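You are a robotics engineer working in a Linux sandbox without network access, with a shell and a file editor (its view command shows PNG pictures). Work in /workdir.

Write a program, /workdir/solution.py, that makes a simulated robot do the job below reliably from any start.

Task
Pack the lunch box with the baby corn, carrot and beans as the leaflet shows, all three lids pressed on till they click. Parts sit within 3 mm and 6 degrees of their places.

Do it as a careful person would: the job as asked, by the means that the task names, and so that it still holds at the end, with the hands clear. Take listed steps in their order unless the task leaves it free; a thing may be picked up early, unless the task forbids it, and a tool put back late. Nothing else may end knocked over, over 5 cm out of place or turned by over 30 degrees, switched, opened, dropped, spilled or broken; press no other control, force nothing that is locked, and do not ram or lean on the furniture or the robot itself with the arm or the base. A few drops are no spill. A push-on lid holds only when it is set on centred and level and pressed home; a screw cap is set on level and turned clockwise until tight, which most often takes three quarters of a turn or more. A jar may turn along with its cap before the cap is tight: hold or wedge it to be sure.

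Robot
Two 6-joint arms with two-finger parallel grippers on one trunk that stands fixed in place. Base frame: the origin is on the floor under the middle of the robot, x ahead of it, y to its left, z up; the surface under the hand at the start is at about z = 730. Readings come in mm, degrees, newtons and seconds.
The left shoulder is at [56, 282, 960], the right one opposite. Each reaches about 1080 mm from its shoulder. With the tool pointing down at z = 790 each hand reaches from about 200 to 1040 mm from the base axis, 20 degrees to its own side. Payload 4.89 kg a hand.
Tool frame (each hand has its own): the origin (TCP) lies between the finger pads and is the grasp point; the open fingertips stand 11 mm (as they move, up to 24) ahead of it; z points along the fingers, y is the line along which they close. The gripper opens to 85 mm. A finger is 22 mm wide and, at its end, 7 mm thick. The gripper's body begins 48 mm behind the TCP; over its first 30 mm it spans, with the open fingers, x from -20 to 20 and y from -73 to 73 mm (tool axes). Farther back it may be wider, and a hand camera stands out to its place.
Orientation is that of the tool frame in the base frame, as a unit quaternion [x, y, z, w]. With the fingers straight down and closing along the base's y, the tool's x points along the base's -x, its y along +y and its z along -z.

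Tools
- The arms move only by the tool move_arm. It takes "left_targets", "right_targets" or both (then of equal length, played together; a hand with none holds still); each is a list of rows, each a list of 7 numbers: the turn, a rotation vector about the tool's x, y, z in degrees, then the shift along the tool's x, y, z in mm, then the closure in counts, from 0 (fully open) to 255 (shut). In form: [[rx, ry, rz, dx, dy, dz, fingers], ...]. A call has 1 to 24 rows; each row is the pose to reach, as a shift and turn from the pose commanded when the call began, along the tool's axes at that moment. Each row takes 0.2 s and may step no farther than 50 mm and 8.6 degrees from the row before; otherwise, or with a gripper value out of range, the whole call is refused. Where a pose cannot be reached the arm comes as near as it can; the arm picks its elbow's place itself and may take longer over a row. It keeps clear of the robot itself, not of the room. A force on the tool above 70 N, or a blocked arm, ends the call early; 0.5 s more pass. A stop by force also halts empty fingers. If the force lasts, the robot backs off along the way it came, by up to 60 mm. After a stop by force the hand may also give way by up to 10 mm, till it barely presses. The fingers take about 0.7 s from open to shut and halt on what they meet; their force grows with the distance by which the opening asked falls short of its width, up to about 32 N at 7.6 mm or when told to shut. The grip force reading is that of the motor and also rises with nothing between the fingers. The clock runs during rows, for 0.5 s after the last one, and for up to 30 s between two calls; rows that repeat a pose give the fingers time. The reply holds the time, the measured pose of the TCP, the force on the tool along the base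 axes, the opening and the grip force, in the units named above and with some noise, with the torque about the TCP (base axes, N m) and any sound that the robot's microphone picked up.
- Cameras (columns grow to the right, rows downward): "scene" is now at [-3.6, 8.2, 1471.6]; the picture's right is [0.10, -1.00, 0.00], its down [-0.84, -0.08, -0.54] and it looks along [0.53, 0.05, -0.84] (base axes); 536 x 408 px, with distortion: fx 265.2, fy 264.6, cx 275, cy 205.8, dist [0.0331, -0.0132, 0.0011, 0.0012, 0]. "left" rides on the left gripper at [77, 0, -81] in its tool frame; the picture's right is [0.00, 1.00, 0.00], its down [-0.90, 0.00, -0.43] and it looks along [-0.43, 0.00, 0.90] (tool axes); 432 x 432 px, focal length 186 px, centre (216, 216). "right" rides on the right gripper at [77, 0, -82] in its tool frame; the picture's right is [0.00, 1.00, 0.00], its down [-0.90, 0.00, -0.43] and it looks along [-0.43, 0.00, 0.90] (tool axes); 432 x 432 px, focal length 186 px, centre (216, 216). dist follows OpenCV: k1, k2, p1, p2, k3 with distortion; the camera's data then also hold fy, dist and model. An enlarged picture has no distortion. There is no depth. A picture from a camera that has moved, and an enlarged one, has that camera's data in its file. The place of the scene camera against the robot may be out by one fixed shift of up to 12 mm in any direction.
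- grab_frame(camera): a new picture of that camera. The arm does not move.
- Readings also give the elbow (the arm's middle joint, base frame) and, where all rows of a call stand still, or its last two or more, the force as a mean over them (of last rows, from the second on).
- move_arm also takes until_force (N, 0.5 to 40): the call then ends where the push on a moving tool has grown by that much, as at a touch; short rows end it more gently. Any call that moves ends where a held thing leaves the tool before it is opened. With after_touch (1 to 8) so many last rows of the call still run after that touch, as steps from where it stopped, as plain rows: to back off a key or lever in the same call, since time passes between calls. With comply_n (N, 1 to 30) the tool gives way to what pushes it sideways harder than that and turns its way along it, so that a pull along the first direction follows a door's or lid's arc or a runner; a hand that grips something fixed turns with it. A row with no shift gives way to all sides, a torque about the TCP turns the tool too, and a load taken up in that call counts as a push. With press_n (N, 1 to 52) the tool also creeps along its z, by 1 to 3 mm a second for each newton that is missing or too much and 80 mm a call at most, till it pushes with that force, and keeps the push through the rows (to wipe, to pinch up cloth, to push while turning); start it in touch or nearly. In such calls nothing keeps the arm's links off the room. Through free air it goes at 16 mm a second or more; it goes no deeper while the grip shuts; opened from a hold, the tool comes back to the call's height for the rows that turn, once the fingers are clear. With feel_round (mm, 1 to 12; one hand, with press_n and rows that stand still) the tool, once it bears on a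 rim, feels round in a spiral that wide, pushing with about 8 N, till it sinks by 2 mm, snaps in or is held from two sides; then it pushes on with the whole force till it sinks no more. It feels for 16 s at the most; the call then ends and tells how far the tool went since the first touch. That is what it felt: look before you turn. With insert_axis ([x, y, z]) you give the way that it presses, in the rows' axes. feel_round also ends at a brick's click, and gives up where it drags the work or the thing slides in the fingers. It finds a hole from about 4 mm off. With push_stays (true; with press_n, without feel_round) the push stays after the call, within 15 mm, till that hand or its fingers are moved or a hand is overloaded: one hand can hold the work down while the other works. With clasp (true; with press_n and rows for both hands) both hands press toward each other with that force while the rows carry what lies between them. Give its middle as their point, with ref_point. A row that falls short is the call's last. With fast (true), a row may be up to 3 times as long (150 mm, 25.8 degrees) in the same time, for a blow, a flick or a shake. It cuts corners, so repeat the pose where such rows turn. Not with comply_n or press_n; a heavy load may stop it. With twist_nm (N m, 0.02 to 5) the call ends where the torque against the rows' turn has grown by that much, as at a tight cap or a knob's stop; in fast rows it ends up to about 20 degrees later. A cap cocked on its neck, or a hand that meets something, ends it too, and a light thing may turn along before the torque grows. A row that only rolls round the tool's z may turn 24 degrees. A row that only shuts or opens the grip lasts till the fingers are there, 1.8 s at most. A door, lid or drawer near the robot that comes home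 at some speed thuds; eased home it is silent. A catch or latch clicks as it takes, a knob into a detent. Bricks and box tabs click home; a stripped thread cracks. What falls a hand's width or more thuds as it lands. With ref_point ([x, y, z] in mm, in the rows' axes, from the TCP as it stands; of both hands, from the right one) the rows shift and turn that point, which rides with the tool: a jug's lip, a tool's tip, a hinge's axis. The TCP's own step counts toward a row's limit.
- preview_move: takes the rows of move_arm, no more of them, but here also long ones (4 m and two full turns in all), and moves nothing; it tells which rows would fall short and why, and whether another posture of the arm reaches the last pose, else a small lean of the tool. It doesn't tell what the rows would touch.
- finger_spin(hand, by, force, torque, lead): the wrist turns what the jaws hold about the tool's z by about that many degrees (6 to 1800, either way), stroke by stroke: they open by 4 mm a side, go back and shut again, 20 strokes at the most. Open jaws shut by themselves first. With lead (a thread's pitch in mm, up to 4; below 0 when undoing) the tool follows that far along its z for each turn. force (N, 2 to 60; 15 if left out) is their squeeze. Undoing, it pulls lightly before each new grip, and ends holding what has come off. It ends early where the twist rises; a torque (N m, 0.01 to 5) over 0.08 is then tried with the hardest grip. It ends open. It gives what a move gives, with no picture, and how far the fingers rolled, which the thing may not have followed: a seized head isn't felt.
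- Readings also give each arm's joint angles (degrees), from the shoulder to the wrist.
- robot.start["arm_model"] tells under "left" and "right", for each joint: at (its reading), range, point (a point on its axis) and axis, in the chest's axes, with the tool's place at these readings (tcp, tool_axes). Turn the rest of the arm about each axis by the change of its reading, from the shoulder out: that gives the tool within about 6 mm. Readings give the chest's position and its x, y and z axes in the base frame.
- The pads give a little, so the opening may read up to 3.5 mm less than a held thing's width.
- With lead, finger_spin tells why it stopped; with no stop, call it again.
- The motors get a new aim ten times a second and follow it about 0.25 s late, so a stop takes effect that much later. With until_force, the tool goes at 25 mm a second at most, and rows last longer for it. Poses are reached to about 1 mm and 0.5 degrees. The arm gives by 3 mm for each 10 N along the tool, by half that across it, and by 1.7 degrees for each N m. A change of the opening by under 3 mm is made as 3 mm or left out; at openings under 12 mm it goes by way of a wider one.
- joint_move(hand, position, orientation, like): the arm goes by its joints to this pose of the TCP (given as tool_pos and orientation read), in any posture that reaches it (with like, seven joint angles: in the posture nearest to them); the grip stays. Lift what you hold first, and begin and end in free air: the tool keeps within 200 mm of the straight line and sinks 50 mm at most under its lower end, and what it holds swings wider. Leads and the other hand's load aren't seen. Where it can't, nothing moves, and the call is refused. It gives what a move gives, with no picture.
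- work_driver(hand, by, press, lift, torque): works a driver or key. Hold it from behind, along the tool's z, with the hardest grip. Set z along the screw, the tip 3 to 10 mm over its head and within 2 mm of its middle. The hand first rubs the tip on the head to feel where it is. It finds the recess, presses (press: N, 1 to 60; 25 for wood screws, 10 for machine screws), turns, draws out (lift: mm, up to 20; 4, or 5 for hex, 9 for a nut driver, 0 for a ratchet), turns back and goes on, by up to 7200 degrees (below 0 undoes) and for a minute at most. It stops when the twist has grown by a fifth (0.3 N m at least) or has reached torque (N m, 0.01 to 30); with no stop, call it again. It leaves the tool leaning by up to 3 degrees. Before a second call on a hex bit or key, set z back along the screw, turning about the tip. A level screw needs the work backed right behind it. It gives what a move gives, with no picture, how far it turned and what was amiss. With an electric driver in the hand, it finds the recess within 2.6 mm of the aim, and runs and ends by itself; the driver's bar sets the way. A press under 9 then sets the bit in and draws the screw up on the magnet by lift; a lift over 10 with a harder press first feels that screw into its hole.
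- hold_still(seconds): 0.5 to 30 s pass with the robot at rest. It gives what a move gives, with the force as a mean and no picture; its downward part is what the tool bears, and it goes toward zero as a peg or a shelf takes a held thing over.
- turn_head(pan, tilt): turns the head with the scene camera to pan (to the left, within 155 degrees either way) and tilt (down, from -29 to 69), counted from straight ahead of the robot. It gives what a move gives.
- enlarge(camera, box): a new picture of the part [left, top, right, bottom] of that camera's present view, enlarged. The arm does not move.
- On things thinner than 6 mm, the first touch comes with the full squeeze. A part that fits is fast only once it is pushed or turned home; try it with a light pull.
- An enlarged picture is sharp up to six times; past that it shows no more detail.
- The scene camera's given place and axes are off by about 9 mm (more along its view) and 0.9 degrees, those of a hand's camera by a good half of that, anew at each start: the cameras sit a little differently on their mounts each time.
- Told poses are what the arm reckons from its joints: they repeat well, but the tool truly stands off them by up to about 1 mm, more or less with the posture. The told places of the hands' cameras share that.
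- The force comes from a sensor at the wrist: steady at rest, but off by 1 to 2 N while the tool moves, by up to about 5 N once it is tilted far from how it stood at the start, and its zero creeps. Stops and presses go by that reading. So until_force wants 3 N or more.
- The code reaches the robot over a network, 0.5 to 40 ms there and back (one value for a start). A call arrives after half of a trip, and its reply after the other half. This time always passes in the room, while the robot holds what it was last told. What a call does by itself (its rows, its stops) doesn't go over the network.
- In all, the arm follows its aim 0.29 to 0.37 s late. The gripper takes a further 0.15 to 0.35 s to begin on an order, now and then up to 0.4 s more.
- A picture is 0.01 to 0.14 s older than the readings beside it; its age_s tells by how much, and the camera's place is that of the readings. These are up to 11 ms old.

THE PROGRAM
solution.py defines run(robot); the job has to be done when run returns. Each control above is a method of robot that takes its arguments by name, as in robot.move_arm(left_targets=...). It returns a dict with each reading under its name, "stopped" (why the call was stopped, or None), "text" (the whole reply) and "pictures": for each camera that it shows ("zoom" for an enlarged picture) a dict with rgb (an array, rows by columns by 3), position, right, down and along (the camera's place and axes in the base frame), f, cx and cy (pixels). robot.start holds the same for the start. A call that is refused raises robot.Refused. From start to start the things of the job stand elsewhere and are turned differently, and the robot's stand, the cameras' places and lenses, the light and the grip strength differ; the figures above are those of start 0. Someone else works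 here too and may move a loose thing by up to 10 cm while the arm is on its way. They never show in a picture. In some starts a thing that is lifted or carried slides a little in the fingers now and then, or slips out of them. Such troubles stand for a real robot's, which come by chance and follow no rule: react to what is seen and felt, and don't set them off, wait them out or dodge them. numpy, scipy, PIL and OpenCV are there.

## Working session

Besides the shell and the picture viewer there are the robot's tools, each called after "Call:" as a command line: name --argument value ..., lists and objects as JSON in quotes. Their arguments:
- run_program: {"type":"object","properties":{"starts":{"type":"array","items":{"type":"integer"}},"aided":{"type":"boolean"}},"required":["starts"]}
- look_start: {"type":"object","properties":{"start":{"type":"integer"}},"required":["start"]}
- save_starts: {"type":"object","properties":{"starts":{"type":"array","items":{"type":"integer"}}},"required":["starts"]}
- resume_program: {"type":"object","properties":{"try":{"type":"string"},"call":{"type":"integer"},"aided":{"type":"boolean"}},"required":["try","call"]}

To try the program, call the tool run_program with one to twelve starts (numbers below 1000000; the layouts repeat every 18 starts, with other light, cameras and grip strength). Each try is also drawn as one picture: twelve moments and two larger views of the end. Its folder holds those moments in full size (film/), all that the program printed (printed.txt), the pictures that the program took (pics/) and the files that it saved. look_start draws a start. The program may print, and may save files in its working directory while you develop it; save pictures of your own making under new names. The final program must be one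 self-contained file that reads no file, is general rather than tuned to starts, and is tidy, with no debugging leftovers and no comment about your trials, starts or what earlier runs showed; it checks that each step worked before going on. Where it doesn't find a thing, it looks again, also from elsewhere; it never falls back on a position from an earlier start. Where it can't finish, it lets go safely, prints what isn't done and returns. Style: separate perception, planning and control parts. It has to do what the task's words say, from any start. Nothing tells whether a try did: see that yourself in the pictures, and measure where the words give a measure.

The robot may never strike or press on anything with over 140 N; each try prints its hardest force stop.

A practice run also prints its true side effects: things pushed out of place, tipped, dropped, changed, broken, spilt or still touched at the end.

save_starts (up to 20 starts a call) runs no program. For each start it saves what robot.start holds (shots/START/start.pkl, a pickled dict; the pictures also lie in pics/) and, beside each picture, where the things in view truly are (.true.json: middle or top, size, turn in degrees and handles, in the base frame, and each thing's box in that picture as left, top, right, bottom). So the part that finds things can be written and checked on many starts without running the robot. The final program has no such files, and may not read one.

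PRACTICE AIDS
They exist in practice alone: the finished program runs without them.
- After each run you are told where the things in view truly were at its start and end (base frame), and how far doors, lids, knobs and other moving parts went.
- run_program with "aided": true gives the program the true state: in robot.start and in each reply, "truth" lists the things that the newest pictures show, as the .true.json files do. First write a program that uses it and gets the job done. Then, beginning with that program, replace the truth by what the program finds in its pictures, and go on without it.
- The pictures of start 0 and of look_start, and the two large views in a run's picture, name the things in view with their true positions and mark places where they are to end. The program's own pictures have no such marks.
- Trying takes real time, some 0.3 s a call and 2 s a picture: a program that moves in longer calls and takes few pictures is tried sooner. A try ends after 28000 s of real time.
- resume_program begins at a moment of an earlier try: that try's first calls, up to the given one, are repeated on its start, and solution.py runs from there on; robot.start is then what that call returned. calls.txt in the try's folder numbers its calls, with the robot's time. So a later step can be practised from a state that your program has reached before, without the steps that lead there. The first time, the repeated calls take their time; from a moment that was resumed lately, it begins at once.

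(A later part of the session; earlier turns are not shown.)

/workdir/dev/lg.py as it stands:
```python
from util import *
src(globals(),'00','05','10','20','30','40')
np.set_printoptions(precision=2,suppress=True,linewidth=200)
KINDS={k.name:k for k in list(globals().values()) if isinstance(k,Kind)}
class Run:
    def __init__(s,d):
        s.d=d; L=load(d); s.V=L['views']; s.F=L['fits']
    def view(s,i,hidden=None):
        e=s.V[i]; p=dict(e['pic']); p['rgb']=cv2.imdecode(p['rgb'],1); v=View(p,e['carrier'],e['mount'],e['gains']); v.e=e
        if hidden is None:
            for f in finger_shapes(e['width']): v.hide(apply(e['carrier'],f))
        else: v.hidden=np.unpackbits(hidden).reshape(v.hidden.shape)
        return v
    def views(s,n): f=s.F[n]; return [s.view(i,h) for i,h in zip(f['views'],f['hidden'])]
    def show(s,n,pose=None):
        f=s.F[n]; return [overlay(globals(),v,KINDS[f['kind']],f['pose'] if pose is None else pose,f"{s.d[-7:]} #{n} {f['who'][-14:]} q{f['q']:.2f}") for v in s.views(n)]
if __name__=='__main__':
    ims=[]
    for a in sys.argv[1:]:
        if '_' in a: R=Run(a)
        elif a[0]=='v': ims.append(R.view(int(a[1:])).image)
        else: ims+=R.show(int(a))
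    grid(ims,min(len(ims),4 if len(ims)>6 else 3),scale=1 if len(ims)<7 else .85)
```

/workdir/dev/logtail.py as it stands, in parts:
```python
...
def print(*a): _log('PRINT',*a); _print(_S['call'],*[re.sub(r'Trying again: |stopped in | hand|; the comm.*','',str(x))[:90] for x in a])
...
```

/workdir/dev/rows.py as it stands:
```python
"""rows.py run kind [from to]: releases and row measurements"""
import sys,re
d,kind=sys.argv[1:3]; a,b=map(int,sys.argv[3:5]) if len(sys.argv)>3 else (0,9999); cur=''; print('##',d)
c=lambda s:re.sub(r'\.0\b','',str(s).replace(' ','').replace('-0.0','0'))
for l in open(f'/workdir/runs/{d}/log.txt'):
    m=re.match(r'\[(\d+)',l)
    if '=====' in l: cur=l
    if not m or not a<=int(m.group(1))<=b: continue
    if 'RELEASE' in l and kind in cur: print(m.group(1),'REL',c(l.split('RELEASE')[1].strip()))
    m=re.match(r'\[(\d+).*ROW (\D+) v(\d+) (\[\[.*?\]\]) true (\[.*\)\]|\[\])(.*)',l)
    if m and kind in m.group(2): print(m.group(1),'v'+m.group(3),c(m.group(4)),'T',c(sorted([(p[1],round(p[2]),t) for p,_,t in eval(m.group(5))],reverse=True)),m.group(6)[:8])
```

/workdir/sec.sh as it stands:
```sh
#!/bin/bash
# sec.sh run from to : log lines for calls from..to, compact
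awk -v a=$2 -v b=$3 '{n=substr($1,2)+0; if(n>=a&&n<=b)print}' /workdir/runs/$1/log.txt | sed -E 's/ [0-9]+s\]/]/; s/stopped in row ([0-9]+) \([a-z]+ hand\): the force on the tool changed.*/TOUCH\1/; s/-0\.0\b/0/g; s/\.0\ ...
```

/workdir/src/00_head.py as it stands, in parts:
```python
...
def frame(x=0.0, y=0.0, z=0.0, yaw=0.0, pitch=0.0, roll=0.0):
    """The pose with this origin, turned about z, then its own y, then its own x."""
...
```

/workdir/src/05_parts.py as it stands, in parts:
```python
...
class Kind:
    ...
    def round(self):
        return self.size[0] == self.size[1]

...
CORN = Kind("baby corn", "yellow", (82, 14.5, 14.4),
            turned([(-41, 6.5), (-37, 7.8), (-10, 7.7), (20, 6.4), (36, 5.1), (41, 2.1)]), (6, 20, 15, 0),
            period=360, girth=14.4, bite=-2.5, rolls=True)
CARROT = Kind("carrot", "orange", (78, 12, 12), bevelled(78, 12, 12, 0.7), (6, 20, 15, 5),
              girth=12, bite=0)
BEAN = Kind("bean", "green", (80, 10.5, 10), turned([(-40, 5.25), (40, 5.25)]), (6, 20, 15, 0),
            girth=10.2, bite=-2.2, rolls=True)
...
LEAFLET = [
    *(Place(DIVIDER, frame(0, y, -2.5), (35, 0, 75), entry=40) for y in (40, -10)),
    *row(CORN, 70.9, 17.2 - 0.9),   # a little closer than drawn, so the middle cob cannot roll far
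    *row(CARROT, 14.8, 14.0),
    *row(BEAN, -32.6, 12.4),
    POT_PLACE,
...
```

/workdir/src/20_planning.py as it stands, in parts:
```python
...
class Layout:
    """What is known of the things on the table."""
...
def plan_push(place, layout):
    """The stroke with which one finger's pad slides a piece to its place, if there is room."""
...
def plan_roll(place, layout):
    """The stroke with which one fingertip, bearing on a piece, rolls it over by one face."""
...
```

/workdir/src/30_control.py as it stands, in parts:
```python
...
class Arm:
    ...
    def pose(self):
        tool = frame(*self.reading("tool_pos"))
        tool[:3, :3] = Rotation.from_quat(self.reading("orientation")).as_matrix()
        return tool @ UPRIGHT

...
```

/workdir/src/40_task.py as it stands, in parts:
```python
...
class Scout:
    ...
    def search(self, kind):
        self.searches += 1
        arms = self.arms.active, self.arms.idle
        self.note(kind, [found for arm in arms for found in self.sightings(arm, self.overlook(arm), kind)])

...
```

```bash
cd /workdir; for s in 0 6 7 10 13; do echo == $s; python dev/rows.py 030_start$s carrot | head -14; done; cd dev; python drops.py 030 | head -40
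```

```text
== 0
## 030_start0
268 REL [0,-11.5,14]
275 v107 [[-0.2,-15.1,-3.2]] T [(-1.5,0,0)] 
290 REL [0,3,26]
297 v114 [[0,-14,-2.4],[-2,-1.8,0.1]] T [(-0.7,0,0),(-15.7,0,180)] 
421 REL [0,0,15]
487 v220 [[-2,1.7,-0.8],[-2,-1.9,0.1]] T [(15.4,0,90),(-2.6,0,0),(-15.6,0,180)] 
== 6
## 030_start6
260 REL [0,-11.5,14.5]
273 v99 [[0.9,-24.3,-2]] T [(-9.8,0,90)] 
288 REL [0,3,27.5]
357 REL [0,-7,18.5]
364 v128 [[0.7,-6.5,-0.4]] T [(7.2,0,0),(-10.8,0,90),(-14.8,12,0)] 
== 7
## 030_start7
251 REL [0,-11,15]
260 v96 [[0.5,-31.5,0.3]] T [(-17.4,0,180)] 
275 REL [0,3,26]
284 v103 [[0.7,-13.8,0],[0.5,-3.3,0.2]] T [(0.6,0,90),(-17.4,0,180)] 
317 REL [0,0,14.5]
369 REL [0,3,25]
== 10
## 030_start10
249 REL [0,-11.5,15]
262 v98 [[0.6,-11.6,-1.9]] T [(2.7,0,0)]  PUSH 60
276 v100 [[0.9,0.4,-0.6]] T [(15.1,0,0)] 
291 REL [0,3,26.5]
298 v107 [[1,0.3,-0.5],[0.1,4.2,0.3]] T [(14.8,0,0),(-9.2,0,0)]  PUSH 30
311 v109 [[0.9,0.4,-0.6],[-0.1,-0.3,0.2]] T [(14.8,0,0),(-14.2,0,0)] 
326 REL [0,0,14.5]
336 v116 [[0.9,0.7,-0.3],[0,-0.3,0.2],[0.4,1,-0.3]] T [(14.8,0,0),(1.8,0,0),(-14.2,0,0)] 
519 v166 [[1,1.1,-0.1],[0,0,0.1],[0.3,1,-0.2]] T [(14.6,0,0),(1.6,0,0),(-14.4,0,0)] 
== 13
## 030_start13
264 REL [0,-11.5,14.5]
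271 v107 [[1,-10.9,-2.1]] T [(2.6,0,0)]  PUSH 60
285 v109 [[1.1,0.2,-0.5]] T [(13.7,0,0)] 
300 REL [0,3,26.5]
307 v116 [[1.2,0.2,-0.4],[0.6,-0.3,-0.2]] T [(13.4,0,0),(-14.6,0,0)] 
323 REL [0,0,14.5]
330 v124 [[1,0.3,-0.2],[0.5,-0.4,-0.2],[0.6,0.1,-0.4]] T [(13.6,0,0),(-0.4,0,0),(-14.4,0,0)] 
565 v180 [[1.2,0.3,-0.3],[0.6,-0.5,-0.3],[0.6,0.1,-0.5]] T [(13.8,0,0),(-0.2,0,0),(-14.2,0,0)] 
baby corn
030/15l h10 x-1.2 y-0.7 t1>1 | 030/0l h11 x-0.2 y0.9 t2>1 | 030/10l h11 x-1.1 y0.3 t2>1 | 030/13l h11 x-0.0 y-2.8 t1>1 | 030/16l h11 x-0.8 y0.2 t6>1 | 030/5l h11 x-1.1 y-1.9 t1>1 | 030/6r h11 x-3.1 y-1.1 t1>1 | 030/7l h11 x-1.4 y-0.1 t2>1 | 030/9l h11 x0.0 y2.2 t8>1 | 030/17l h12 x-0.4 y1.9 t90>136 | 030/6l h16 x0.6 y1.3 t90>90 | 030/15l h17 x-0.3 y-5.8 t1>90 | 030/0l h18 x0.6 y-1.7 t1>1 | 030/10l h18 x1.5 y-1.8 t1>44 | 030/13l h18 x-1.4 y-2.7 t2>44 | 030/16l h18 x-0.9 y-1.1 t1>1 | 030/5l h18 x-0.5 y9.9 t2>90 | 030/7l h18 x-0.5 y3.1 t1>44 | 030/9l h18 x0.1 y3.6 t1>44 | 030/17l h19 x1.0 y-4.0 t2>1
carrot
030/7l h13 x-1.0 y1.9 t0>50 | 030/0l h14 x0.5 y-2.6 t0>0 | 030/10l h14 x0.7 y2.4 t6>0 | 030/13l h14 x-0.3 y0.2 t0>0 | 030/15l h14 x0.1 y3.2 t0>0 | 030/17l h14 x0.1 y0.7 t0>0 | 030/5l h14 x0.9 y-2.2 t30>90 | 030/6l h14 x0.5 y-11.8 t4>90 | 030/9l h14 x-0.5 y-0.4 t0>0 | 030/9l h14 x0.1 y2.7 t0>0 | 030/10l h15 x1.0 y0.6 t0>0 | 030/13l h15 x-0.3 y-0.1 t0>0 | 030/15l h15 x0.1 y-0.8 t0>0 | 030/16l h15 x0.5 y0.1 t0>0 | 030/16l h15 x0.7 y1.6 t0>0 | 030/17l h15 x0.4 y-0.3 t0>0 | 030/5l h15 x0.2 y0.3 t1>0 | 030/7l h15 x-0.1 y-20.3 t0>180 | 030/0l h16 x1.7 y-0.1 t4>0 | 030/6l h19 x0.0 y0.5 t1>0 | 030/7l h24 x0.0 y-6.5 t0>180 | 030/0l h26 x-1.7 y-3.7 t0>180 | 030/13l h26 x-0.5 y-3.7 t12>0 | 030/16l h26 x-0.9 y0.2 t1>0 | 030/5l h26 x-0.8 y0.2 t0>0 | 030/10l h27 x0.1 y1.9 t5>0 | 030/15l h27 x0.1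 y-0.6 t0>0 | 030/17l h27 x-1.0 y0.7 t0>0 | 030/6l h27 x1.0 y0.7 t0>90 | 030/9l h27 x-0.4 y-0.1 t2>0
bean
030/13l h17 x0.5 y-1.8 t42>43 | 030/15l h17 x-0.0 y-0.3 t0>0 | 030/5l h17 x-0.3 y0.1 t1>0 | 030/10l h18 x0.3 y-0.3 t11>42 | 030/13l h18 x-0.9 y0.4 t0>0 | 030/15l h18 x-0.0 y0.6 t0>0 | 030/16l h18 x0.0 y0.1 t0>0 | 030/16l h18 x0.1 y0.3 t4>0 | 030/17l h18 x-0.1 y-0.4 t0>0 | 030/17l h18 x-0.8 y0.5 t0>0 | 030/5l h18 x0.2 y0.9 t1>0 | 030/9r h18 x-0.1 y-0.0 t1>0 | 030/10l h19 x-0.2 y0.2 t1>0 | 030/9l h19 x0.4 y-1.9 t42>139 | 030/13l h29 x-0.4 y0.6 t1>0 | 030/15l h29 x0.6 y-1.2 t1>0 | 030/16l h29 x-0.5 y-0.4 t1>0 | 030/5l h29 x-0.2 y0.3 t0>0 | 030/9r h29 x0.6 y9.7 t136>138 | 030/10l h30 x0.8 y0.6 t0>0 | 030/17l h30 x-0.5 y-1.2 t7>44
chopstick
030/13r h11 x-0.8 y0.3 t1>0 | 030/13r h11 x0.7 y-0.5 t0>0 | 030/15r h11 x-0.5 y-0.5 t1>0 | 030/17r h11 x-0.3 y0.2 t0>0 | 030/10r h12 x0.6 y-0.1 t0>0 | 030/10r h12 x0.6 y-0.4 t0>0 | 030/17r h12 x-0.0 y0.3 t0>0 | 030/5r h12 x0.4 y-1.0 t0>0 | 030/5r h12 x0.6 y0.4 t0>0 | 030/15r h13 x-0.1 y-0.1 t0>0 | 030/16r h13 x-0.8 y0.0 t1>0 | 030/16r h13 x0.1 y0.3 t0>0
```

```bash
cd /workdir; cat dev/drops.py; cat dev/rows.py; cat dev/lg.py; cat dev/logtail.py; python dev/rows.py 030_start5 bean; python dev/rows.py 030_start6 'baby corn'
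```

```text
"""landing offsets of released pieces, in the hand's frame"""
import re,glob,sys,numpy as np,pickle
from lg import *
N={'baby corn':'baby corn cob','carrot':'carrot baton','bean':'trimmed bean','chopstick':'short chopstick'}
out={}
for d in sorted(sum([glob.glob(f'../runs/{a}*') for a in sys.argv[1:]],[])):
    R=Run(d.split('/')[-1]); kind=None
    for l in open(d+'/log.txt'):
        m=re.search(r'===== ([a-z ]+) \[',l)
        if m: kind=m.group(1); rel=None
        if 'RELEASE' in l: rel=eval(l.split('RELEASE')[1])
        m=re.match(r'\[(\d+) \d+s\]\s+(\w) put/let_go/grip \d+ (\[.*?\])',l)
        if m and kind in N:
            call=int(m.group(1)); h=frame(*eval(m.group(3)))
            before=[v for v in R.V if v['call']<call and v['who'].endswith('check_hold')][-1]; after=[v for v in R.V if v['call']>call][1]
            if not after['truth']: continue
            tb=min([t for t in before['truth'] if t['name']==N[kind]],key=lambda t:np.linalg.norm(before['carrier'][:3,3]-t['centre']))
            pb=apply(inverse(before['carrier']),tb['centre'])
            ta=min([t for t in after['truth'] if t['name']==N[kind]],key=lambda t:np.linalg.norm(h[:2,3]-t['centre'][:2]))
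            pa=apply(inverse(h),ta['centre']); dd=pa-pb
            out.setdefault(kind,[]).append((round(-dd[2]),f"{d[8:11]}/{d.split('start')[1]}{m.group(2)} h{-dd[2]:.0f} x{dd[0]*np.sign(np.cos(np.radians(coords(h)[3]-ta['yaw']))):.1f} y{dd[1]:.1f} t{tb['tilt']}>{ta['tilt']}"))
for k,v in out.items(): print(k); print(' | '.join(s for _,s in sorted(v) if _>2))
"""rows.py run kind [from to]: releases and row measurements"""
import sys,re
d,kind=sys.argv[1:3]; a,b=map(int,sys.argv[3:5]) if len(sys.argv)>3 else (0,9999); cur=''; print('##',d)
c=lambda s:re.sub(r'\.0\b','',str(s).replace(' ','').replace('-0.0','0'))
for l in open(f'/workdir/runs/{d}/log.txt'):
    m=re.match(r'\[(\d+)',l)
    if '=====' in l: cur=l
    if not m or not a<=int(m.group(1))<=b: continue
    if 'RELEASE' in l and kind in cur: print(m.group(1),'REL',c(l.split('RELEASE')[1].strip()))
    m=re.match(r'\[(\d+).*ROW (\D+) v(\d+) (\[\[.*?\]\]) true (\[.*\)\]|\[\])(.*)',l)
    if m and kind in m.group(2): print(m.group(1),'v'+m.group(3),c(m.group(4)),'T',c(sorted([(p[1],round(p[2]),t) for p,_,t in eval(m.group(5))],reverse=True)),m.group(6)[:8])
from util import *
src(globals(),'00','05','10','20','30','40')
np.set_printoptions(precision=2,suppress=True,linewidth=200)
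KINDS={k.name:k for k in list(globals().values()) if isinstance(k,Kind)}
class Run:
    def __init__(s,d):
        s.d=d; L=load(d); s.V=L['views']; s.F=L['fits']
    def view(s,i,hidden=None):
        e=s.V[i]; p=dict(e['pic']); p['rgb']=cv2.imdecode(p['rgb'],1); v=View(p,e['carrier'],e['mount'],e['gains']); v.e=e
        if hidden is None:
            for f in finger_shapes(e['width']): v.hide(apply(e['carrier'],f))
        else: v.hidden=np.unpackbits(hidden).reshape(v.hidden.shape)
        return v
    def views(s,n): f=s.F[n]; return [s.view(i,h) for i,h in zip(f['views'],f['hidden'])]
    def show(s,n,pose=None):
        f=s.F[n]; return [overlay(globals(),v,KINDS[f['kind']],f['pose'] if pose is None else pose,f"{s.d[-7:]} #{n} {f['who'][-14:]} q{f['q']:.2f}") for v in s.views(n)]
if __name__=='__main__':
    ims=[]
    for a in sys.argv[1:]:
        if '_' in a: R=Run(a)
        elif a[0]=='v': ims.append(R.view(int(a[1:])).image)
        else: ims+=R.show(int(a))
    grid(ims,min(len(ims),4 if len(ims)>6 else 3),scale=1 if len(ims)<7 else .85)


# ===== development logging =====
import sys as _sys, pickle as _pickle, traceback as _tb, time as _time
_L=open('log.txt','w'); _VIEWS=[]; _FITS=[]; _S={'call':0,'clock':0,'truth':None,'pic':None}
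_N={'baby corn':'baby corn cob','carrot':'carrot baton','bean':'trimmed bean','chopstick':'short chopstick','box lid':'lunch box lid','box':'lunch box'}
def _r(a,n=1): return np.round(np.asarray(a,float),n).tolist()
def _log(*a): _L.write(f"[{_S['call']} {_S['clock']:.0f}s] "+' '.join(map(str,a))+'\n'); _L.flush()
def _who(d=2):
    f=_sys._getframe(d); o=[]
    while f and f.f_code.co_name not in('run','fill','pack'):
        if not f.f_code.co_name.startswith(('<','_')) and f.f_code.co_name!='play': o.append(f.f_code.co_name)
        f=f.f_back
    return '/'.join(o[::-1])
_print=print
def print(*a): _log('PRINT',*a); _print(_S['call'],*[re.sub(r'Trying again: |stopped in | hand|; the comm.*','',str(x))[:90] for x in a])
class _Proxy:
    def __init__(s,r): s._r=r; s.start=r.start; s.Refused=r.Refused
    def __getattr__(s,n):
        def _f(**k):
            _S['call']+=1; r=getattr(s._r,n)(**k); _S['clock']=r.get('clock',_S['clock'])
            if r.get('pictures'): _S['truth']=r.get('truth'); _S['pic']=list(r['pictures'].values())[0]
            if n=='move_arm':
                h='left' if 'left_targets' in k else 'right'; ex=[x[:150] for x in r['text'].split('\n') if x.startswith('heard') or 'reach' in x]
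                T=frame(*r[h+'_tool_pos']); T[:3,:3]=Rotation.from_quat(r[h+'_orientation']).as_matrix()
                _log('  ',h[0],_who(),len(k[h+'_targets']),_r(coords(T@UPRIGHT)),'F',r[h+'_ft_force'],'T',r[h+'_torque'],'w',r[h+'_gripper_width'],r[h+'_gripper_force'],(r['stopped'] or '')[:75],*ex)
            elif n=='preview_move' and 'every row is in' not in r['text']: _log('   preview',r['text'][:150].replace('\n',' '))
            return r
        return _f
_view=Arm.view
def _v(s,points=None):
    v=_view(s,points); v.id=len(_VIEWS); v.truth=_S['truth']; p=dict(_S['pic']); p['rgb']=cv2.imencode('.png',p['rgb'],[cv2.IMWRITE_PNG_COMPRESSION,1])[1]
    _VIEWS.append(dict(pic=p,carrier=v.carrier,mount=s.mount,told=s.told_mount,gains=s.gains,width=s.width,truth=v.truth,who=_who(),call=_S['call'],side=s.side,held=s.held and (s.held.kind.name,s.held.pose))); return v
Arm.view=_v
def _wrap(name):
    f=globals()[name]
    def _g(kind,guess,views,*a,**k):
        p,q=f(kind,guess,views,*a,**k); w=_who()
        if 'recognise' in w or 'identify' in w or ('find_row' in w and len(a)>1) or not hasattr(views[0],'id'): return p,q
        T=[t for t in views[-1].truth or [] if t['name']==_N.get(kind.name,kind.name)]; t=min(T,key=lambda t:np.linalg.norm(p[:3,3]-t['centre'])) if T else None
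        _FITS.append(dict(f=name,kind=kind.name,guess=guess,views=[v.id for v in views],hidden=[np.packbits(v.hidden) for v in views],args=a,kw=k,pose=p,q=q,who=w,truth=t,call=_S['call']))
        if ('sightings' not in w or q>.55) and 'find_row' not in w: _log(name,f'#{len(_FITS)-1}',w,kind.name,_r(coords(p)),'d',_r(coords(inverse(guess)@p)),'q',round(float(q),2),*(['ERR',_r(p[:3,3]-t['centre']),t['yaw'],t['tilt']] if t else []))
        return p,q
    globals()[name]=_g
_wrap('fit'); _wrap('recognise'); _wrap('identify')
_cal=calibrate
def calibrate(views,mount,box):
    m,b,q=_cal(views,mount,box); _log('CAL',_r(coords(inverse(mount)@m),2),_r(coords(b),2),round(q,2)); return m,b,q
_settle=Arm.settle
def _st(s,goal,*a):
    c=_S['call']; m=coords(inverse(goal)@s.pose); _settle(s,goal,*a); _log('SETTLE',_S['call']-c,_r(m,2),_r(coords(inverse(goal)@s.pose),2))
Arm.settle=_st
_note=Scout.note
def _nt(s,kind,found):
    _note(s,kind,found); _log('NOTE',kind.name,[_r(coords(t.pose)[:4],0) for t in s.layout.loose if t.kind is kind],'of',[(_r(p[:2,3],0),round(float(q),2)) for p,q in sorted(found,key=lambda f:-f[1])])
Scout.note=_nt
_cg=Packer.choose_grasp
def _c(s,arm,thing,place):
    g=_cg(s,arm,thing,place); _log('GRASP',thing.kind.name,_r(coords(thing.pose)),'hold',_r(coords(hold_of(thing,g.hand))),g.opening,round(g.cost,1)); return g
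Packer.choose_grasp=_c
_fill=Packer.fill
def _fl(s,place):
    _log('=====',place.kind.name,_r(coords(place.pose)[:4])); r=_fill(s,place)
    _log('PLACED',place.kind.name,_r(coords(s.layout.error(place))))
Packer.fill=_fl
_pn=plan_nudge
def plan_nudge(kind,layout,fussy):
    k=_pn(kind,layout,fussy); T=[t for t in _S['truth'] or [] if t['name']==_N.get(kind.name) and apart(frame(*t['centre']),layout.middle(kind))<40]
    _log('ROW',kind.name,f'v{len(_VIEWS)-1}',[_r(coords(layout.error(p))[[0,1,3]]) for p in layout.filled(kind)],'true',[(_r(apply(inverse(layout.middle(kind)),t['centre'])),t['yaw'],t['tilt']) for t in T],*([('ROLL' if k.bears else 'PUSH'),k.opening,_r(coords(k.start)),_r(coords(k.end))] if k else [])); return k
_pr=plan_release
def plan_release(hand,*a):
    p=_pr(hand,*a); _log('RELEASE',_r(p[:3,3]-hand[:3,3])); return p
_run=run
def run(robot):
    try: _run(_Proxy(robot))
    except Exception: _log(_tb.format_exc()); _print(_tb.format_exc()[-400:])
    finally: _pickle.dump(dict(views=_VIEWS,fits=_FITS),open('log.pkl','wb')); _log('END cpu',_time.process_time())
## 030_start5
371 REL [0,-11,17.5]
378 v128 [[-0.1,-10.8,-0.1]] T [(1.6,0,0)]  PUSH 40
389 v130 [[-0.1,-7.2,0]] T [(5.2,0,43)]  PUSH 45
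403 v132 [[0.8,-6.5,0.6]] T [(5.7,0,43)]  PUSH 45
414 v134 [[-0.1,-0.5,-0.4]] T [(11.1,0,43)] 
429 REL [0,0,28.5]
437 v141 [[-0.1,-0.4,-0.1],[0.1,-0.3,0]] T [(11.1,0,43),(-12.9,0,0)] 
452 REL [0,0,17.5]
459 v148 [[-0.2,-0.6,-0.5],[0,-0.3,0.4],[-3.8,0.3,0.2]] T [(11.1,0,43),(0.1,0,0),(-12.9,0,0)] 
533 v171 [[-0.4,-0.6,-0.4],[-0.1,-0.2,0.3],[-3.9,0.3,0.3]] T [(11.3,0,43),(0.3,0,0),(-12.7,0,0)] 
## 030_start6
133 REL [-0.1,-12,0]
140 v70 [[0.3,-11.9,0]] T [(5,0,1)]  PUSH 40
151 v72 [[0,-0.4,-1.5]] T [(15.7,0,1)] 
168 REL [0,8.5,16]
175 v79 [[-0.3,-1.1,-1.6],[-1,7.8,-1]] T [(14.9,0,1),(-9.1,0,90)]  PUSH 35
187 v81 [[-0.2,-1.1,-1.5],[-1,1.1,1.9]] T [(15,0,1),(-15,0,90)]  PUSH 30
204 v83 [[-0.2,-1,-1.6],[-1,0.7,-0.8]] T [(14.9,0,1),(-16.1,0,90)]  PUSH 30
221 v85 [[-0.2,-0.8,-0.4],[-1.1,0.6,-0.8]] T [(16,0,1),(-16,0,90)] 
237 REL [0,0,11.5]
244 v92 [[-0.3,-0.4,-3.1],[-0.9,1.3,0.1],[-3,-0.4,-2.7]] T [(15.8,0,1),(-0.2,0,1),(-15.2,0,90)] 
```

```bash
cd /workdir; ./sec.sh 030_start5 440 460 230; echo; ./sec.sh 030_start6 224 245 230
```

```text
[440] l inspect/travel 7 [645.2,78.4,889.8,11.4,0.2,0.1] F [-0.1,0,0.3] T [0.01,-0.01,0] w 85.2 0.1 
[442] identify #269 inspect/sight bean [602,138.6,755.3,14.2,8.9,0] d [-0.5,-3.1,8.3,4.2,8.9,0] q 1 ERR [0,-2.4,8.3] -169 0
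[444] l inspect/travel 5 [602,139.3,844.9,14.3,-0.1,-0.2] F [0,1,-0.6] T [-0.13,0.03,-0.03] w 85.2 0.2 
[445] fit #270 inspect bean [601.7,141.6,747.2,11,-1.1,-0.5] d [1.7,3,-7.9,-3.3,-10,0] q 0.83 ERR [-0.3,0.6,0.2] -169 0
[445] recognise #271 inspect bean [601.7,141.6,747.2,11,-1.1,0] d [0.4,3,-8.1,-3.2,-1.1,0] q 0.81 ERR [-0.3,0.6,0.2] -169 0
[446] GRASP bean [601.7,141.6,747,11,0,0] hold [0,0,-21.9,0,0,0] 22.2 -6.5
[447] l travel 7 [602.3,141.5,797.4,10.8,-0.1,-0.1] F [-0.2,1,1.6] T [-0.13,-0.01,-0.02] w 22.1 0 
[448] l probe 7 [602.5,141.4,769.1,10.8,-0.1,-0.1] F [-0.3,1.3,0.1] T [-0.17,0,-0.01] w 22.1 0.1 
[449] l grip 1 [602.4,141.3,769.1,10.8,-0.1,-0.2] F [-0.4,1.3,0.2] T [-0.18,-0.02,-0.02] w 9.2 19.6 
[450] l travel 10 [623.2,-52.4,844.3,-0.2,0,0.2] F [-0.4,0.8,0.4] T [-0.12,-0.02,-0.02] w 9.2 19.3 
[451] fit #272 check_hold bean [626.3,-52.3,822.2,-0.3,0,0.1] d [3.8,0,0,-0.1,0,0] q 0.53 ERR [4.3,0.7,0.2] 180 1
[451] fit #273 check_hold bean [622.5,-52.3,822.2,-0.2,0,0.1] d [0,0.1,0,-0.1,0,0] q 0.77 ERR [0.5,0.7,0.2] 180 1
[451] fit #274 check_hold bean [620.4,-51.8,831.4,-0.6,10.5,0.1] d [-2.2,0.6,9.2,-0.5,10.5,0] q 0.89 ERR [-1.6,1.2,9.4] 180 1
[452] fit #275 check_base/measure box [622.9,-19.5,764,0,0,0] d [0.2,0,0,0.1,0,0] q 0.97
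[452] RELEASE [0,0,17.5]
[453] l lower 4 [620,-51.8,824.6,0.3,-0.1,0.1] F [-0.6,0.5,0.3] T [-0.09,-0.05,-0.02] w 9.2 19.4 
[453] SETTLE 0 [0.13,0.15,-0.2,0.1,-0.01,0.06] [0.13,0.15,-0.2,0.1,-0.01,0.06]
[454] l lower/probe 12 [619.9,-51.5,790.7,0.3,-0.1,0.1] F [-0.4,1,0.5] T [-0.15,-0.02,0] w 9.2 19.5 
[455] l let_go/grip 1 [619.8,-51.5,790.6,0.3,-0.1,0.1] F [-0.3,1,0.8] T [-0.14,-0.01,0] w 13.2 0 
[456] l check/tidy/check_row/look_down_on/travel 4 [619.8,-51.9,845.1,0.3,-0.1,0.1] F [-0.4,1.1,0.1] T [-0.16,-0.04,-0.05] w 13.2 0 
[457] l check/tidy/check_row/look_down_on/travel 5 [672.7,-52.3,845.1,0,-0.1,0.1] F [-0.5,1.7,0.2] T [-0.23,-0.04,-0.05] w 85.2 0.1 
[458] fit #276 check/tidy/check_row/check_base/measure box [623.1,-19.5,764,-0.1,0,0] d [0.2,0,0,-0.1,0,0] q 0.98
[459] ROW bean v148 [[-0.2,-0.6,-0.5],[0,-0.3,0.4],[-3.8,0.3,0.2]] true [([0,-12.9,0],-180,0),([-4.1,0.1,0],-180,0),([-0.1,11.1,0],0,43)]
[459] PLACED bean [-3.8,0.3,0,0.2,0,0]
[459] ===== sauce pot [0,-78,-6.5,-90]
[460] l inspect/arm_for/use/park/travel 14 [481.6,440.6,1029.2,0,0.2,0] F [0.3,0.8,0.2] T [-0.1,0.08,-0.05] w 85.2 0.2 

[225] r inspect/travel 12 [597.9,-48.3,889.5,72.2,0.2,-0.1] F [-0.8,-0.6,-0.3] T [0.1,-0.14,-0.03] w 85.1 0 
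[227] identify #188 inspect/sight baby corn [654.1,-99.4,755.4,70.3,8.3,0] d [2.9,2.7,6.2,-4.7,8.3,0] q 1 ERR [-1.9,0.6,6.4] 73 1
[229] r inspect/travel 5 [654.3,-99.2,844.9,70.4,0.1,0.2] F [-0.1,-0.2,-0.9] T [0.03,-0.01,-0.01] w 85.1 0 
[230] fit #189 inspect baby corn [656.3,-100,749.1,72.7,1.2,0.3] d [1.1,-2.3,-6.2,2.3,-7,0] q 0.99 ERR [0.3,0,0.1] 73 1
[230] recognise #190 inspect baby corn [656.3,-100,749.1,72.7,1.2,0] d [0.2,-2.3,-6.3,2.3,1.2,0] q 0.99 ERR [0.3,0,0.1] 73 1
[231] GRASP baby corn [656.3,-100,749.2,72.7,0,0] hold [0,0,-21.6,0,0,0] 26.4 -6.5
[232] r travel 6 [655.7,-100.2,798.8,72.6,0.1,-0.2] F [-0.4,0.2,0.4] T [-0.02,-0.06,-0.01] w 26.7 0.1 
[233] r probe 7 [656.2,-100.5,770.7,72.6,0.1,-0.2] F [-0.4,0.1,0.1] T [-0.02,-0.06,0] w 26.7 0 
[234] r grip 1 [656.2,-100.5,770.6,72.6,0.1,-0.2] F [-0.2,-0.1,0.1] T [0.01,-0.03,0] w 14.5 21.8 
[235] r travel 14 [472.2,2.2,845,-0.1,-0.1,0.1] F [0.7,-0.2,-0.4] T [0.05,0.08,-0.01] w 14.5 21.7 
[236] fit #191 check_hold baby corn [472.2,2.6,823.6,-0.9,-0.2,0.2] d [-0.5,0.3,0,-0.7,0,0] q 0.61 ERR [0.2,-0.4,0.6] 0 1
[236] fit #192 check_hold baby corn [472.7,2.7,828.3,-0.3,-0.2,0.2] d [0,0.4,4.7,-0.2,0,0] q 0.26 ERR [0.7,-0.3,5.3] 0 1
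[236] fit #193 check_hold baby corn [471.1,2.8,828,-0.4,-2.5,0.2] d [-1.6,0.5,4.4,-0.3,-2.3,0] q 0.43 ERR [-0.9,-0.2,5] 0 1
[237] fit #194 check_base/measure box [472.9,-68.7,764,-0.5,0,0] d [0.5,-0.7,0,-0.4,0,0] q 1
[237] RELEASE [0,0,11.5]
[238] r lower 4 [473.2,2.1,825.4,0.2,0,0.1] F [-0.2,-0.5,0] T [0.07,-0.04,0] w 14.5 21.8 
[238] SETTLE 0 [-0.17,0.09,0.2,0.01,-0.07,0.06] [-0.17,0.09,0.2,0.01,-0.07,0.06]
[239] r lower/probe 14 [473.3,2.3,786.1,0.2,0,0.1] F [-0.1,0.3,0.7] T [-0.04,-0.04,-0.02] w 13.9 20.9 
[240] r let_go/grip 1 [473.3,2.3,786.1,0.2,0,0.1] F [0,0.5,0.3] T [-0.06,-0.01,-0.02] w 18.2 0 
[241] r check/tidy/check_row/look_down_on/travel 4 [473,2.3,844.9,0.2,0,0.1] F [0,-0.2,-0.2] T [0.07,-0.02,-0.01] w 18.2 0.1 
[242] r check/tidy/check_row/look_down_on/travel 5 [523.3,1.1,844.7,-0.3,0.1,0.1] F [-0.6,0.2,-0.2] T [-0.03,-0.1,-0.03] w 85.1 0.1 
[243] fit #195 check/tidy/check_row/check_base/measure box [472.8,-68.7,764,-0.4,0,0] d [0,0,0,0.1,0,0] q 1
[244] ROW baby corn v92 [[-0.3,-0.4,-3.1],[-0.9,1.3,0.1],[-3,-0.4,-2.7]] true [([-0.2,-15.2,-0.2],0,90),([-3.3,-0.2,-0.2],-3,1),([-0.4,15.8,-0.2],-3,1)]
[244] PLACED baby corn [-3,-0.4,0,-2.7,0,0]
[244] ===== carrot [0,28.8,-12,0]
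[245] r inspect/arm_for/use/park/travel 14 [479.4,-439.4,1030.7,-0.3,0.1,0.1] F [0.4,0.8,-0.9] T [-0.09,0.07,-0.02] w 85.1 0 
```

```bash
cd /workdir; cat > dev/land.py <<'E'
"""outer pieces: release y -> landing y (outward positive, from the row's middle)"""
import re,glob,sys,numpy as np
MID={'baby corn':70.9,'carrot':14.8,'bean':-32.6}; out={}
for d in sorted(sum([glob.glob(f'/workdir/runs/{a}*/log.txt') for a in sys.argv[1:]],[])):
    kind=rel=None; last={}
    for l in open(d):
        m=re.search(r'===== ([a-z ]+) (\[.*\])',l)
        if m: kind=m.group(1); py=eval(m.group(2))[1]; rel=None
        if kind not in MID: continue
        if 'RELEASE' in l: rel=eval(l.split('RELEASE')[1])
        m=re.search(r'ROW (\D+) v\d+ (\[\[.*?\]\]) true (\[.*\)\]|\[\])',l)
        if m and m.group(1)==kind:
            T=[(p[1],t) for p,_,t in eval(m.group(3))]
            s=np.sign(round(py-MID[kind]))
            if rel and s and len(T)==len(last.get(kind,[]))+1:
                y,t=max(T,key=lambda a:min([abs(a[0]-b[0]) for b in last.get(kind,[])],default=1))
                out.setdefault((kind,len(T)),[]).append((round(s*(py-MID[kind]+rel[1]),1),rel[2],round(s*y,1),t))
            rel=None; last[kind]=T
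for k,v in sorted(out.items()):
    print(k,len(v)); g={}
    for r,h,y,t in v: g.setdefault(round(r/2)*2,[]).append((y,h))
    for r in sorted(g): print('  at',r,'h',round(np.mean([h for _,h in g[r]])),':',' '.join(str(y) for y,_ in sorted(g[r])))
E
python dev/land.py 01 02 03; ls runs | cut -c1-3 | uniq -c | tr '\n' ' '; ls dev
```

```text
('baby corn', 1) 23
  at 4 h 0 : 3.2 3.3 3.6 3.7 3.8 3.9 3.9 4.0 4.0 4.0 4.0 4.0 4.1 4.3 4.4 4.4 4.7 4.8 4.9 5.0 5.0 5.3 5.4
('baby corn', 2) 22
  at 8 h 16 : -0.1 0.8 1.9 2.7 4.0 7.1 7.8 8.9 9.1 13.1 13.9
  at 10 h 18 : -0.0 0.5 1.2 4.5 5.6 6.1 9.2 9.4 10.2 10.3 11.8
('bean', 1) 18
  at 0 h 18 : -8.1 0.2 0.5 0.7 2.2
  at 2 h 17 : 0.7 0.8 1.1 1.1 1.1 1.3 1.4 1.5 1.6 1.8 2.0 2.3
  at 4 h 18 : 9.5
('bean', 2) 18
  at 6 h 22 : 6.2
  at 12 h 29 : 2.9 11.8 11.9 12.3 12.6 12.7 12.8 12.9 12.9 12.9 13.0 13.0 13.1 13.1 13.1 13.2 13.7
('carrot', 1) 21
  at 2 h 15 : -9.8 -1.5 2.2 2.6 2.7 2.7 4.8
  at 4 h 15 : -17.4 4.4 5.2
  at 14 h 26 : 5.4 6.4 9.2 11.0 11.1 13.1 13.5 14.4 14.5 14.7 14.9
('carrot', 2) 20
  at 12 h 26 : -0.6 9.2 10.3 10.9 11.1 11.2 12.0 14.6 15.7
  at 14 h 26 : 11.6 13.3 13.5 13.6 13.8 14.1 14.1 14.5 14.6 14.7 16.8
      1 002       1 003       1 004       1 005       1 006       1 007       1 008       1 009       1 010       1 011       1 012       1 013       6 014       1 015       2 016       4 017       1 018       1 019       1 020       1 021       1 022       5 023       4 024       1 025      10 026       1 027       4 028       4 029      11 030       5 031 col.py
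collect.py
drops.py
e1.py
e2.py
e3.py
e4.py
e5.py
e6.py
ed.py
exp_drag.py
exp_drop.py
exp_lid.py
exp_reach.py
exp_rel.py
fine.py
land.py
lg.py
logtail.py
miss.py
mock.py
p1.py
p10.py
p11.py
p12.py
p2.py
p3.py
p4.py
p5.py
p6.py
p7.py
p8.py
p9.py
reg.py
rel.py
rows.py
sv.py
util.py
why.py
```

```bash
cd /workdir/dev; python lg.py 030_start5 272 273 274; ls ../runs/019*; head -c 1800 ../runs/019*/printed.txt
```

```text
calls.txt
film
film.png
pics
printed.txt
solution.py
   corn [573.0, 102.0, 753.0] 8.0 179 [[573.0, 70.0, 761.0]]
touch [568.1 102.3 783.2  98.2] [-0.3, -0.1, 1.3] 36.9
bear [568.2 102.3 783.2  98.2] [-0.6, -0.1, 1.1] 36.9
drag (0, 0, -8, 90, 36, 0.5) [568.2 101.4 782.9  90.2] [-0.2, -0.7, 3.2] 36.9
   corn [573.0, 102.0, 753.0] 8.0 179 [[573.0, 70.0, 761.0]]
touch [568.1 102.1 783.   90.2] [-0.9, 0.2, 1.1] 36.9
bear [568.2 102.1 783.   90.2] [-0.7, 0.3, 1.0] 36.9
drag (0, 5, 0, 90, 36, 0.5) [567.8 106.2 784.   90.2] [-1.3, -0.8, 3.5] 36.9
   corn [573.0, 102.0, 753.0] 8.0 179 [[573.0, 70.0, 761.0]]
touch [568.3 102.3 783.1  90.2] [-0.6, 0.1, 1.2] 36.9
bear [568.4 102.3 783.   90.2] [-0.5, 0.4, 3.2] 36.9
drag (0, -5, 0, 90, 36, 1.5) [568.9  97.7 784.2  90.2] [-0.5, 1.2, 6.7] 36.9
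   corn [573.0, 101.0, 753.0] 8.0 179 [[573.0, 70.0, 761.0]]
touch [568.4 101.2 783.2  90.2] [-0.4, 0.3, 1.4] 36.9
bear [568.5 101.2 783.2  90.2] [-0.6, 0.5, 1.1] 36.9
drag (4, 0, 0, 90, 36, 0.5) [571.3 100.9 783.   90.2] [-2.1, -0.3, 3.4] 36.9
   corn [573.0, 101.0, 753.0] 8.0 179 [[573.0, 70.0, 761.0]]
touch [5.684e+02 1.011e+02 7.840e+02 3.000e-01] [0.2, 0.3, 0.9] 0.0
bear [5.684e+02 1.011e+02 7.840e+02 3.000e-01] [0.1, 0.5, 1.0] 0.0
drag (-4, 0, 0, 0, 0, 0.5) [5.648e+02 1.008e+02 7.841e+02 3.000e-01] [2.0, 0.6, 2.8] 0.0
   corn [573.0, 101.0, 753.0] 8.0 179 [[573.0, 70.0, 761.0]]
touch [5.683e+02 1.010e+02 7.837e+02 3.000e-01] [-0.2, -0.1, 0.8] 0.0
bear [5.682e+02 1.010e+02 7.837e+02 3.000e-01] [-0.2, 0.2, 0.4] 0.0
drag (0, 3, 0, 0, 0, 0.5) [5.680e+02 1.037e+02 7.845e+02 3.000e-01] [-1.0, -0.7, 3.3] 0.0
   corn [573.0, 102.0, 753.0] 8.0 179 [[573.0, 70.0, 761.0]]
touch [5.683e+02 1.025e+02 7.839e+02 3.000e-01] [0.2, -0.4, 1.0] 0.0
bear [5.683e+02 1.025e+02 7.839e+02 3.000e-01] [0.0, -0.2, 1.0] 0.0
drag (0, -3, 0, 0, 0, 0.0) [5.685e+02 9.900e+
```

View /workdir/tmp/a.png

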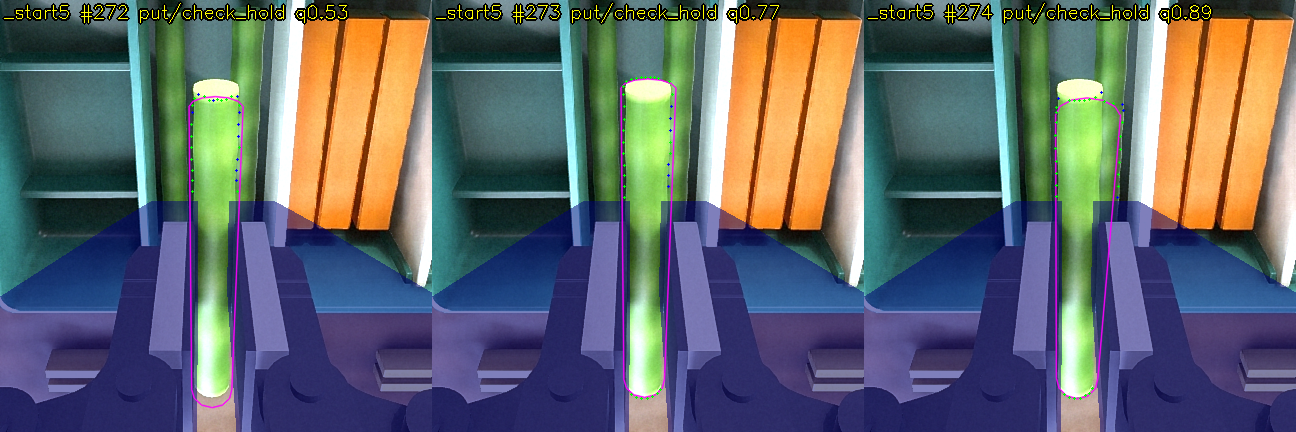

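```bash
cd /workdir/dev; cat ed.py; cat > q1.py <<'E'
from lg import *
R=Run('030_start5'); v=R.views(272)[0]
print(v.image[76:112:3,215].astype(int).tolist()); print(v.image[340:402:6,210].astype(int).tolist()); print(R.V[R.F[272]['views'][0]]['gains'])
E
python q1.py; cat > cover.py <<'E'
from lg import *
import time
def make(kind):
    L=Layout(); L.box=frame(550,0,764); L.board=frame(580,0,736)
    for p in LEAFLET:
        if p.kind is kind: break
        L.packed[p]=p.pose
    return L
if __name__=='__main__':
  for kind,wall in ((CORN,21.9),(CARROT,17.2),(BEAN,15.6)):
    P=[p for p in LEAFLET if p.kind is kind]; mid=P[2].pose
    for first in (None,P[0],P[1]):
        s=''
        for y in np.round(np.linspace(-wall,wall,17),1):
            L=make(kind)
            if first:
                L.packed[first]=first.pose; fy=first.pose[1,3]-mid[1,3]
                if (y-fy)*np.sign(fy)>-kind.girth: continue
            s+=f' {y}:'
            for p,n in zip(P,'+-0'):
                if p is first: continue
                L.packed[p]=mid@frame(0,y)
                if plan_push(p,L): s+='P'+n
                if plan_roll(p,L): s+='r'+n
                del L.packed[p]
        print(kind.name,first and round(fy),s)
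E
time python cover.py
```

```text
def sub(f,a,b,n=1):
    p='/workdir/'+f if '/' in f else __import__('glob').glob(f'/workdir/src/{f}*')[0]; s=open(p).read()
    assert s.count(a)>=1,('missing',a[:60]); assert n==0 or s.count(a)==n,('count',s.count(a),a[:60]); open(p,'w').write(s.replace(a,b))
def between(f,a,b,new):
    p='/workdir/'+f if '/' in f else __import__('glob').glob(f'/workdir/src/{f}*')[0]; s=open(p).read()
    i=s.index(a); j=s.index(b,i+1) if b else len(s); open(p,'w').write(s[:i]+new+s[j:])
[[98, 137, 137], [255, 255, 243], [253, 255, 214], [255, 255, 218], [251, 255, 210], [254, 255, 206], [254, 255, 208], [253, 255, 201], [229, 255, 168], [177, 253, 123], [155, 236, 111], [148, 226, 100]]
[[241, 255, 240], [232, 255, 239], [233, 255, 245], [221, 255, 229], [224, 255, 231], [217, 255, 218], [222, 255, 223], [228, 255, 231], [247, 255, 249], [254, 255, 255], [186, 164, 149]]
[0.9  0.98 1.12]/workdir/src/20_planning.py:211: RuntimeWarning: invalid value encountered in scalar divide
  along = kind.size[0] / 3 * way * (back - front) / (abs(front) + abs(back))
Traceback (most recent call last):
  File "/workdir/dev/cover.py", line 23, in <module>
    if plan_push(p,L): s+='P'+n
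       ~~~~~~~~~^^^^^
  File "/workdir/src/20_planning.py", line 214, in plan_push
    shares = np.linspace(0, 1, 3 + int(apart(first, last) / 3))[:, None, None]
                                   ~~~^^^^^^^^^^^^^^^^^^^^^^^^
ValueError: cannot convert float NaN to integer

real	0m18.966s
user	0m18.403s
sys	0m0.709s
```

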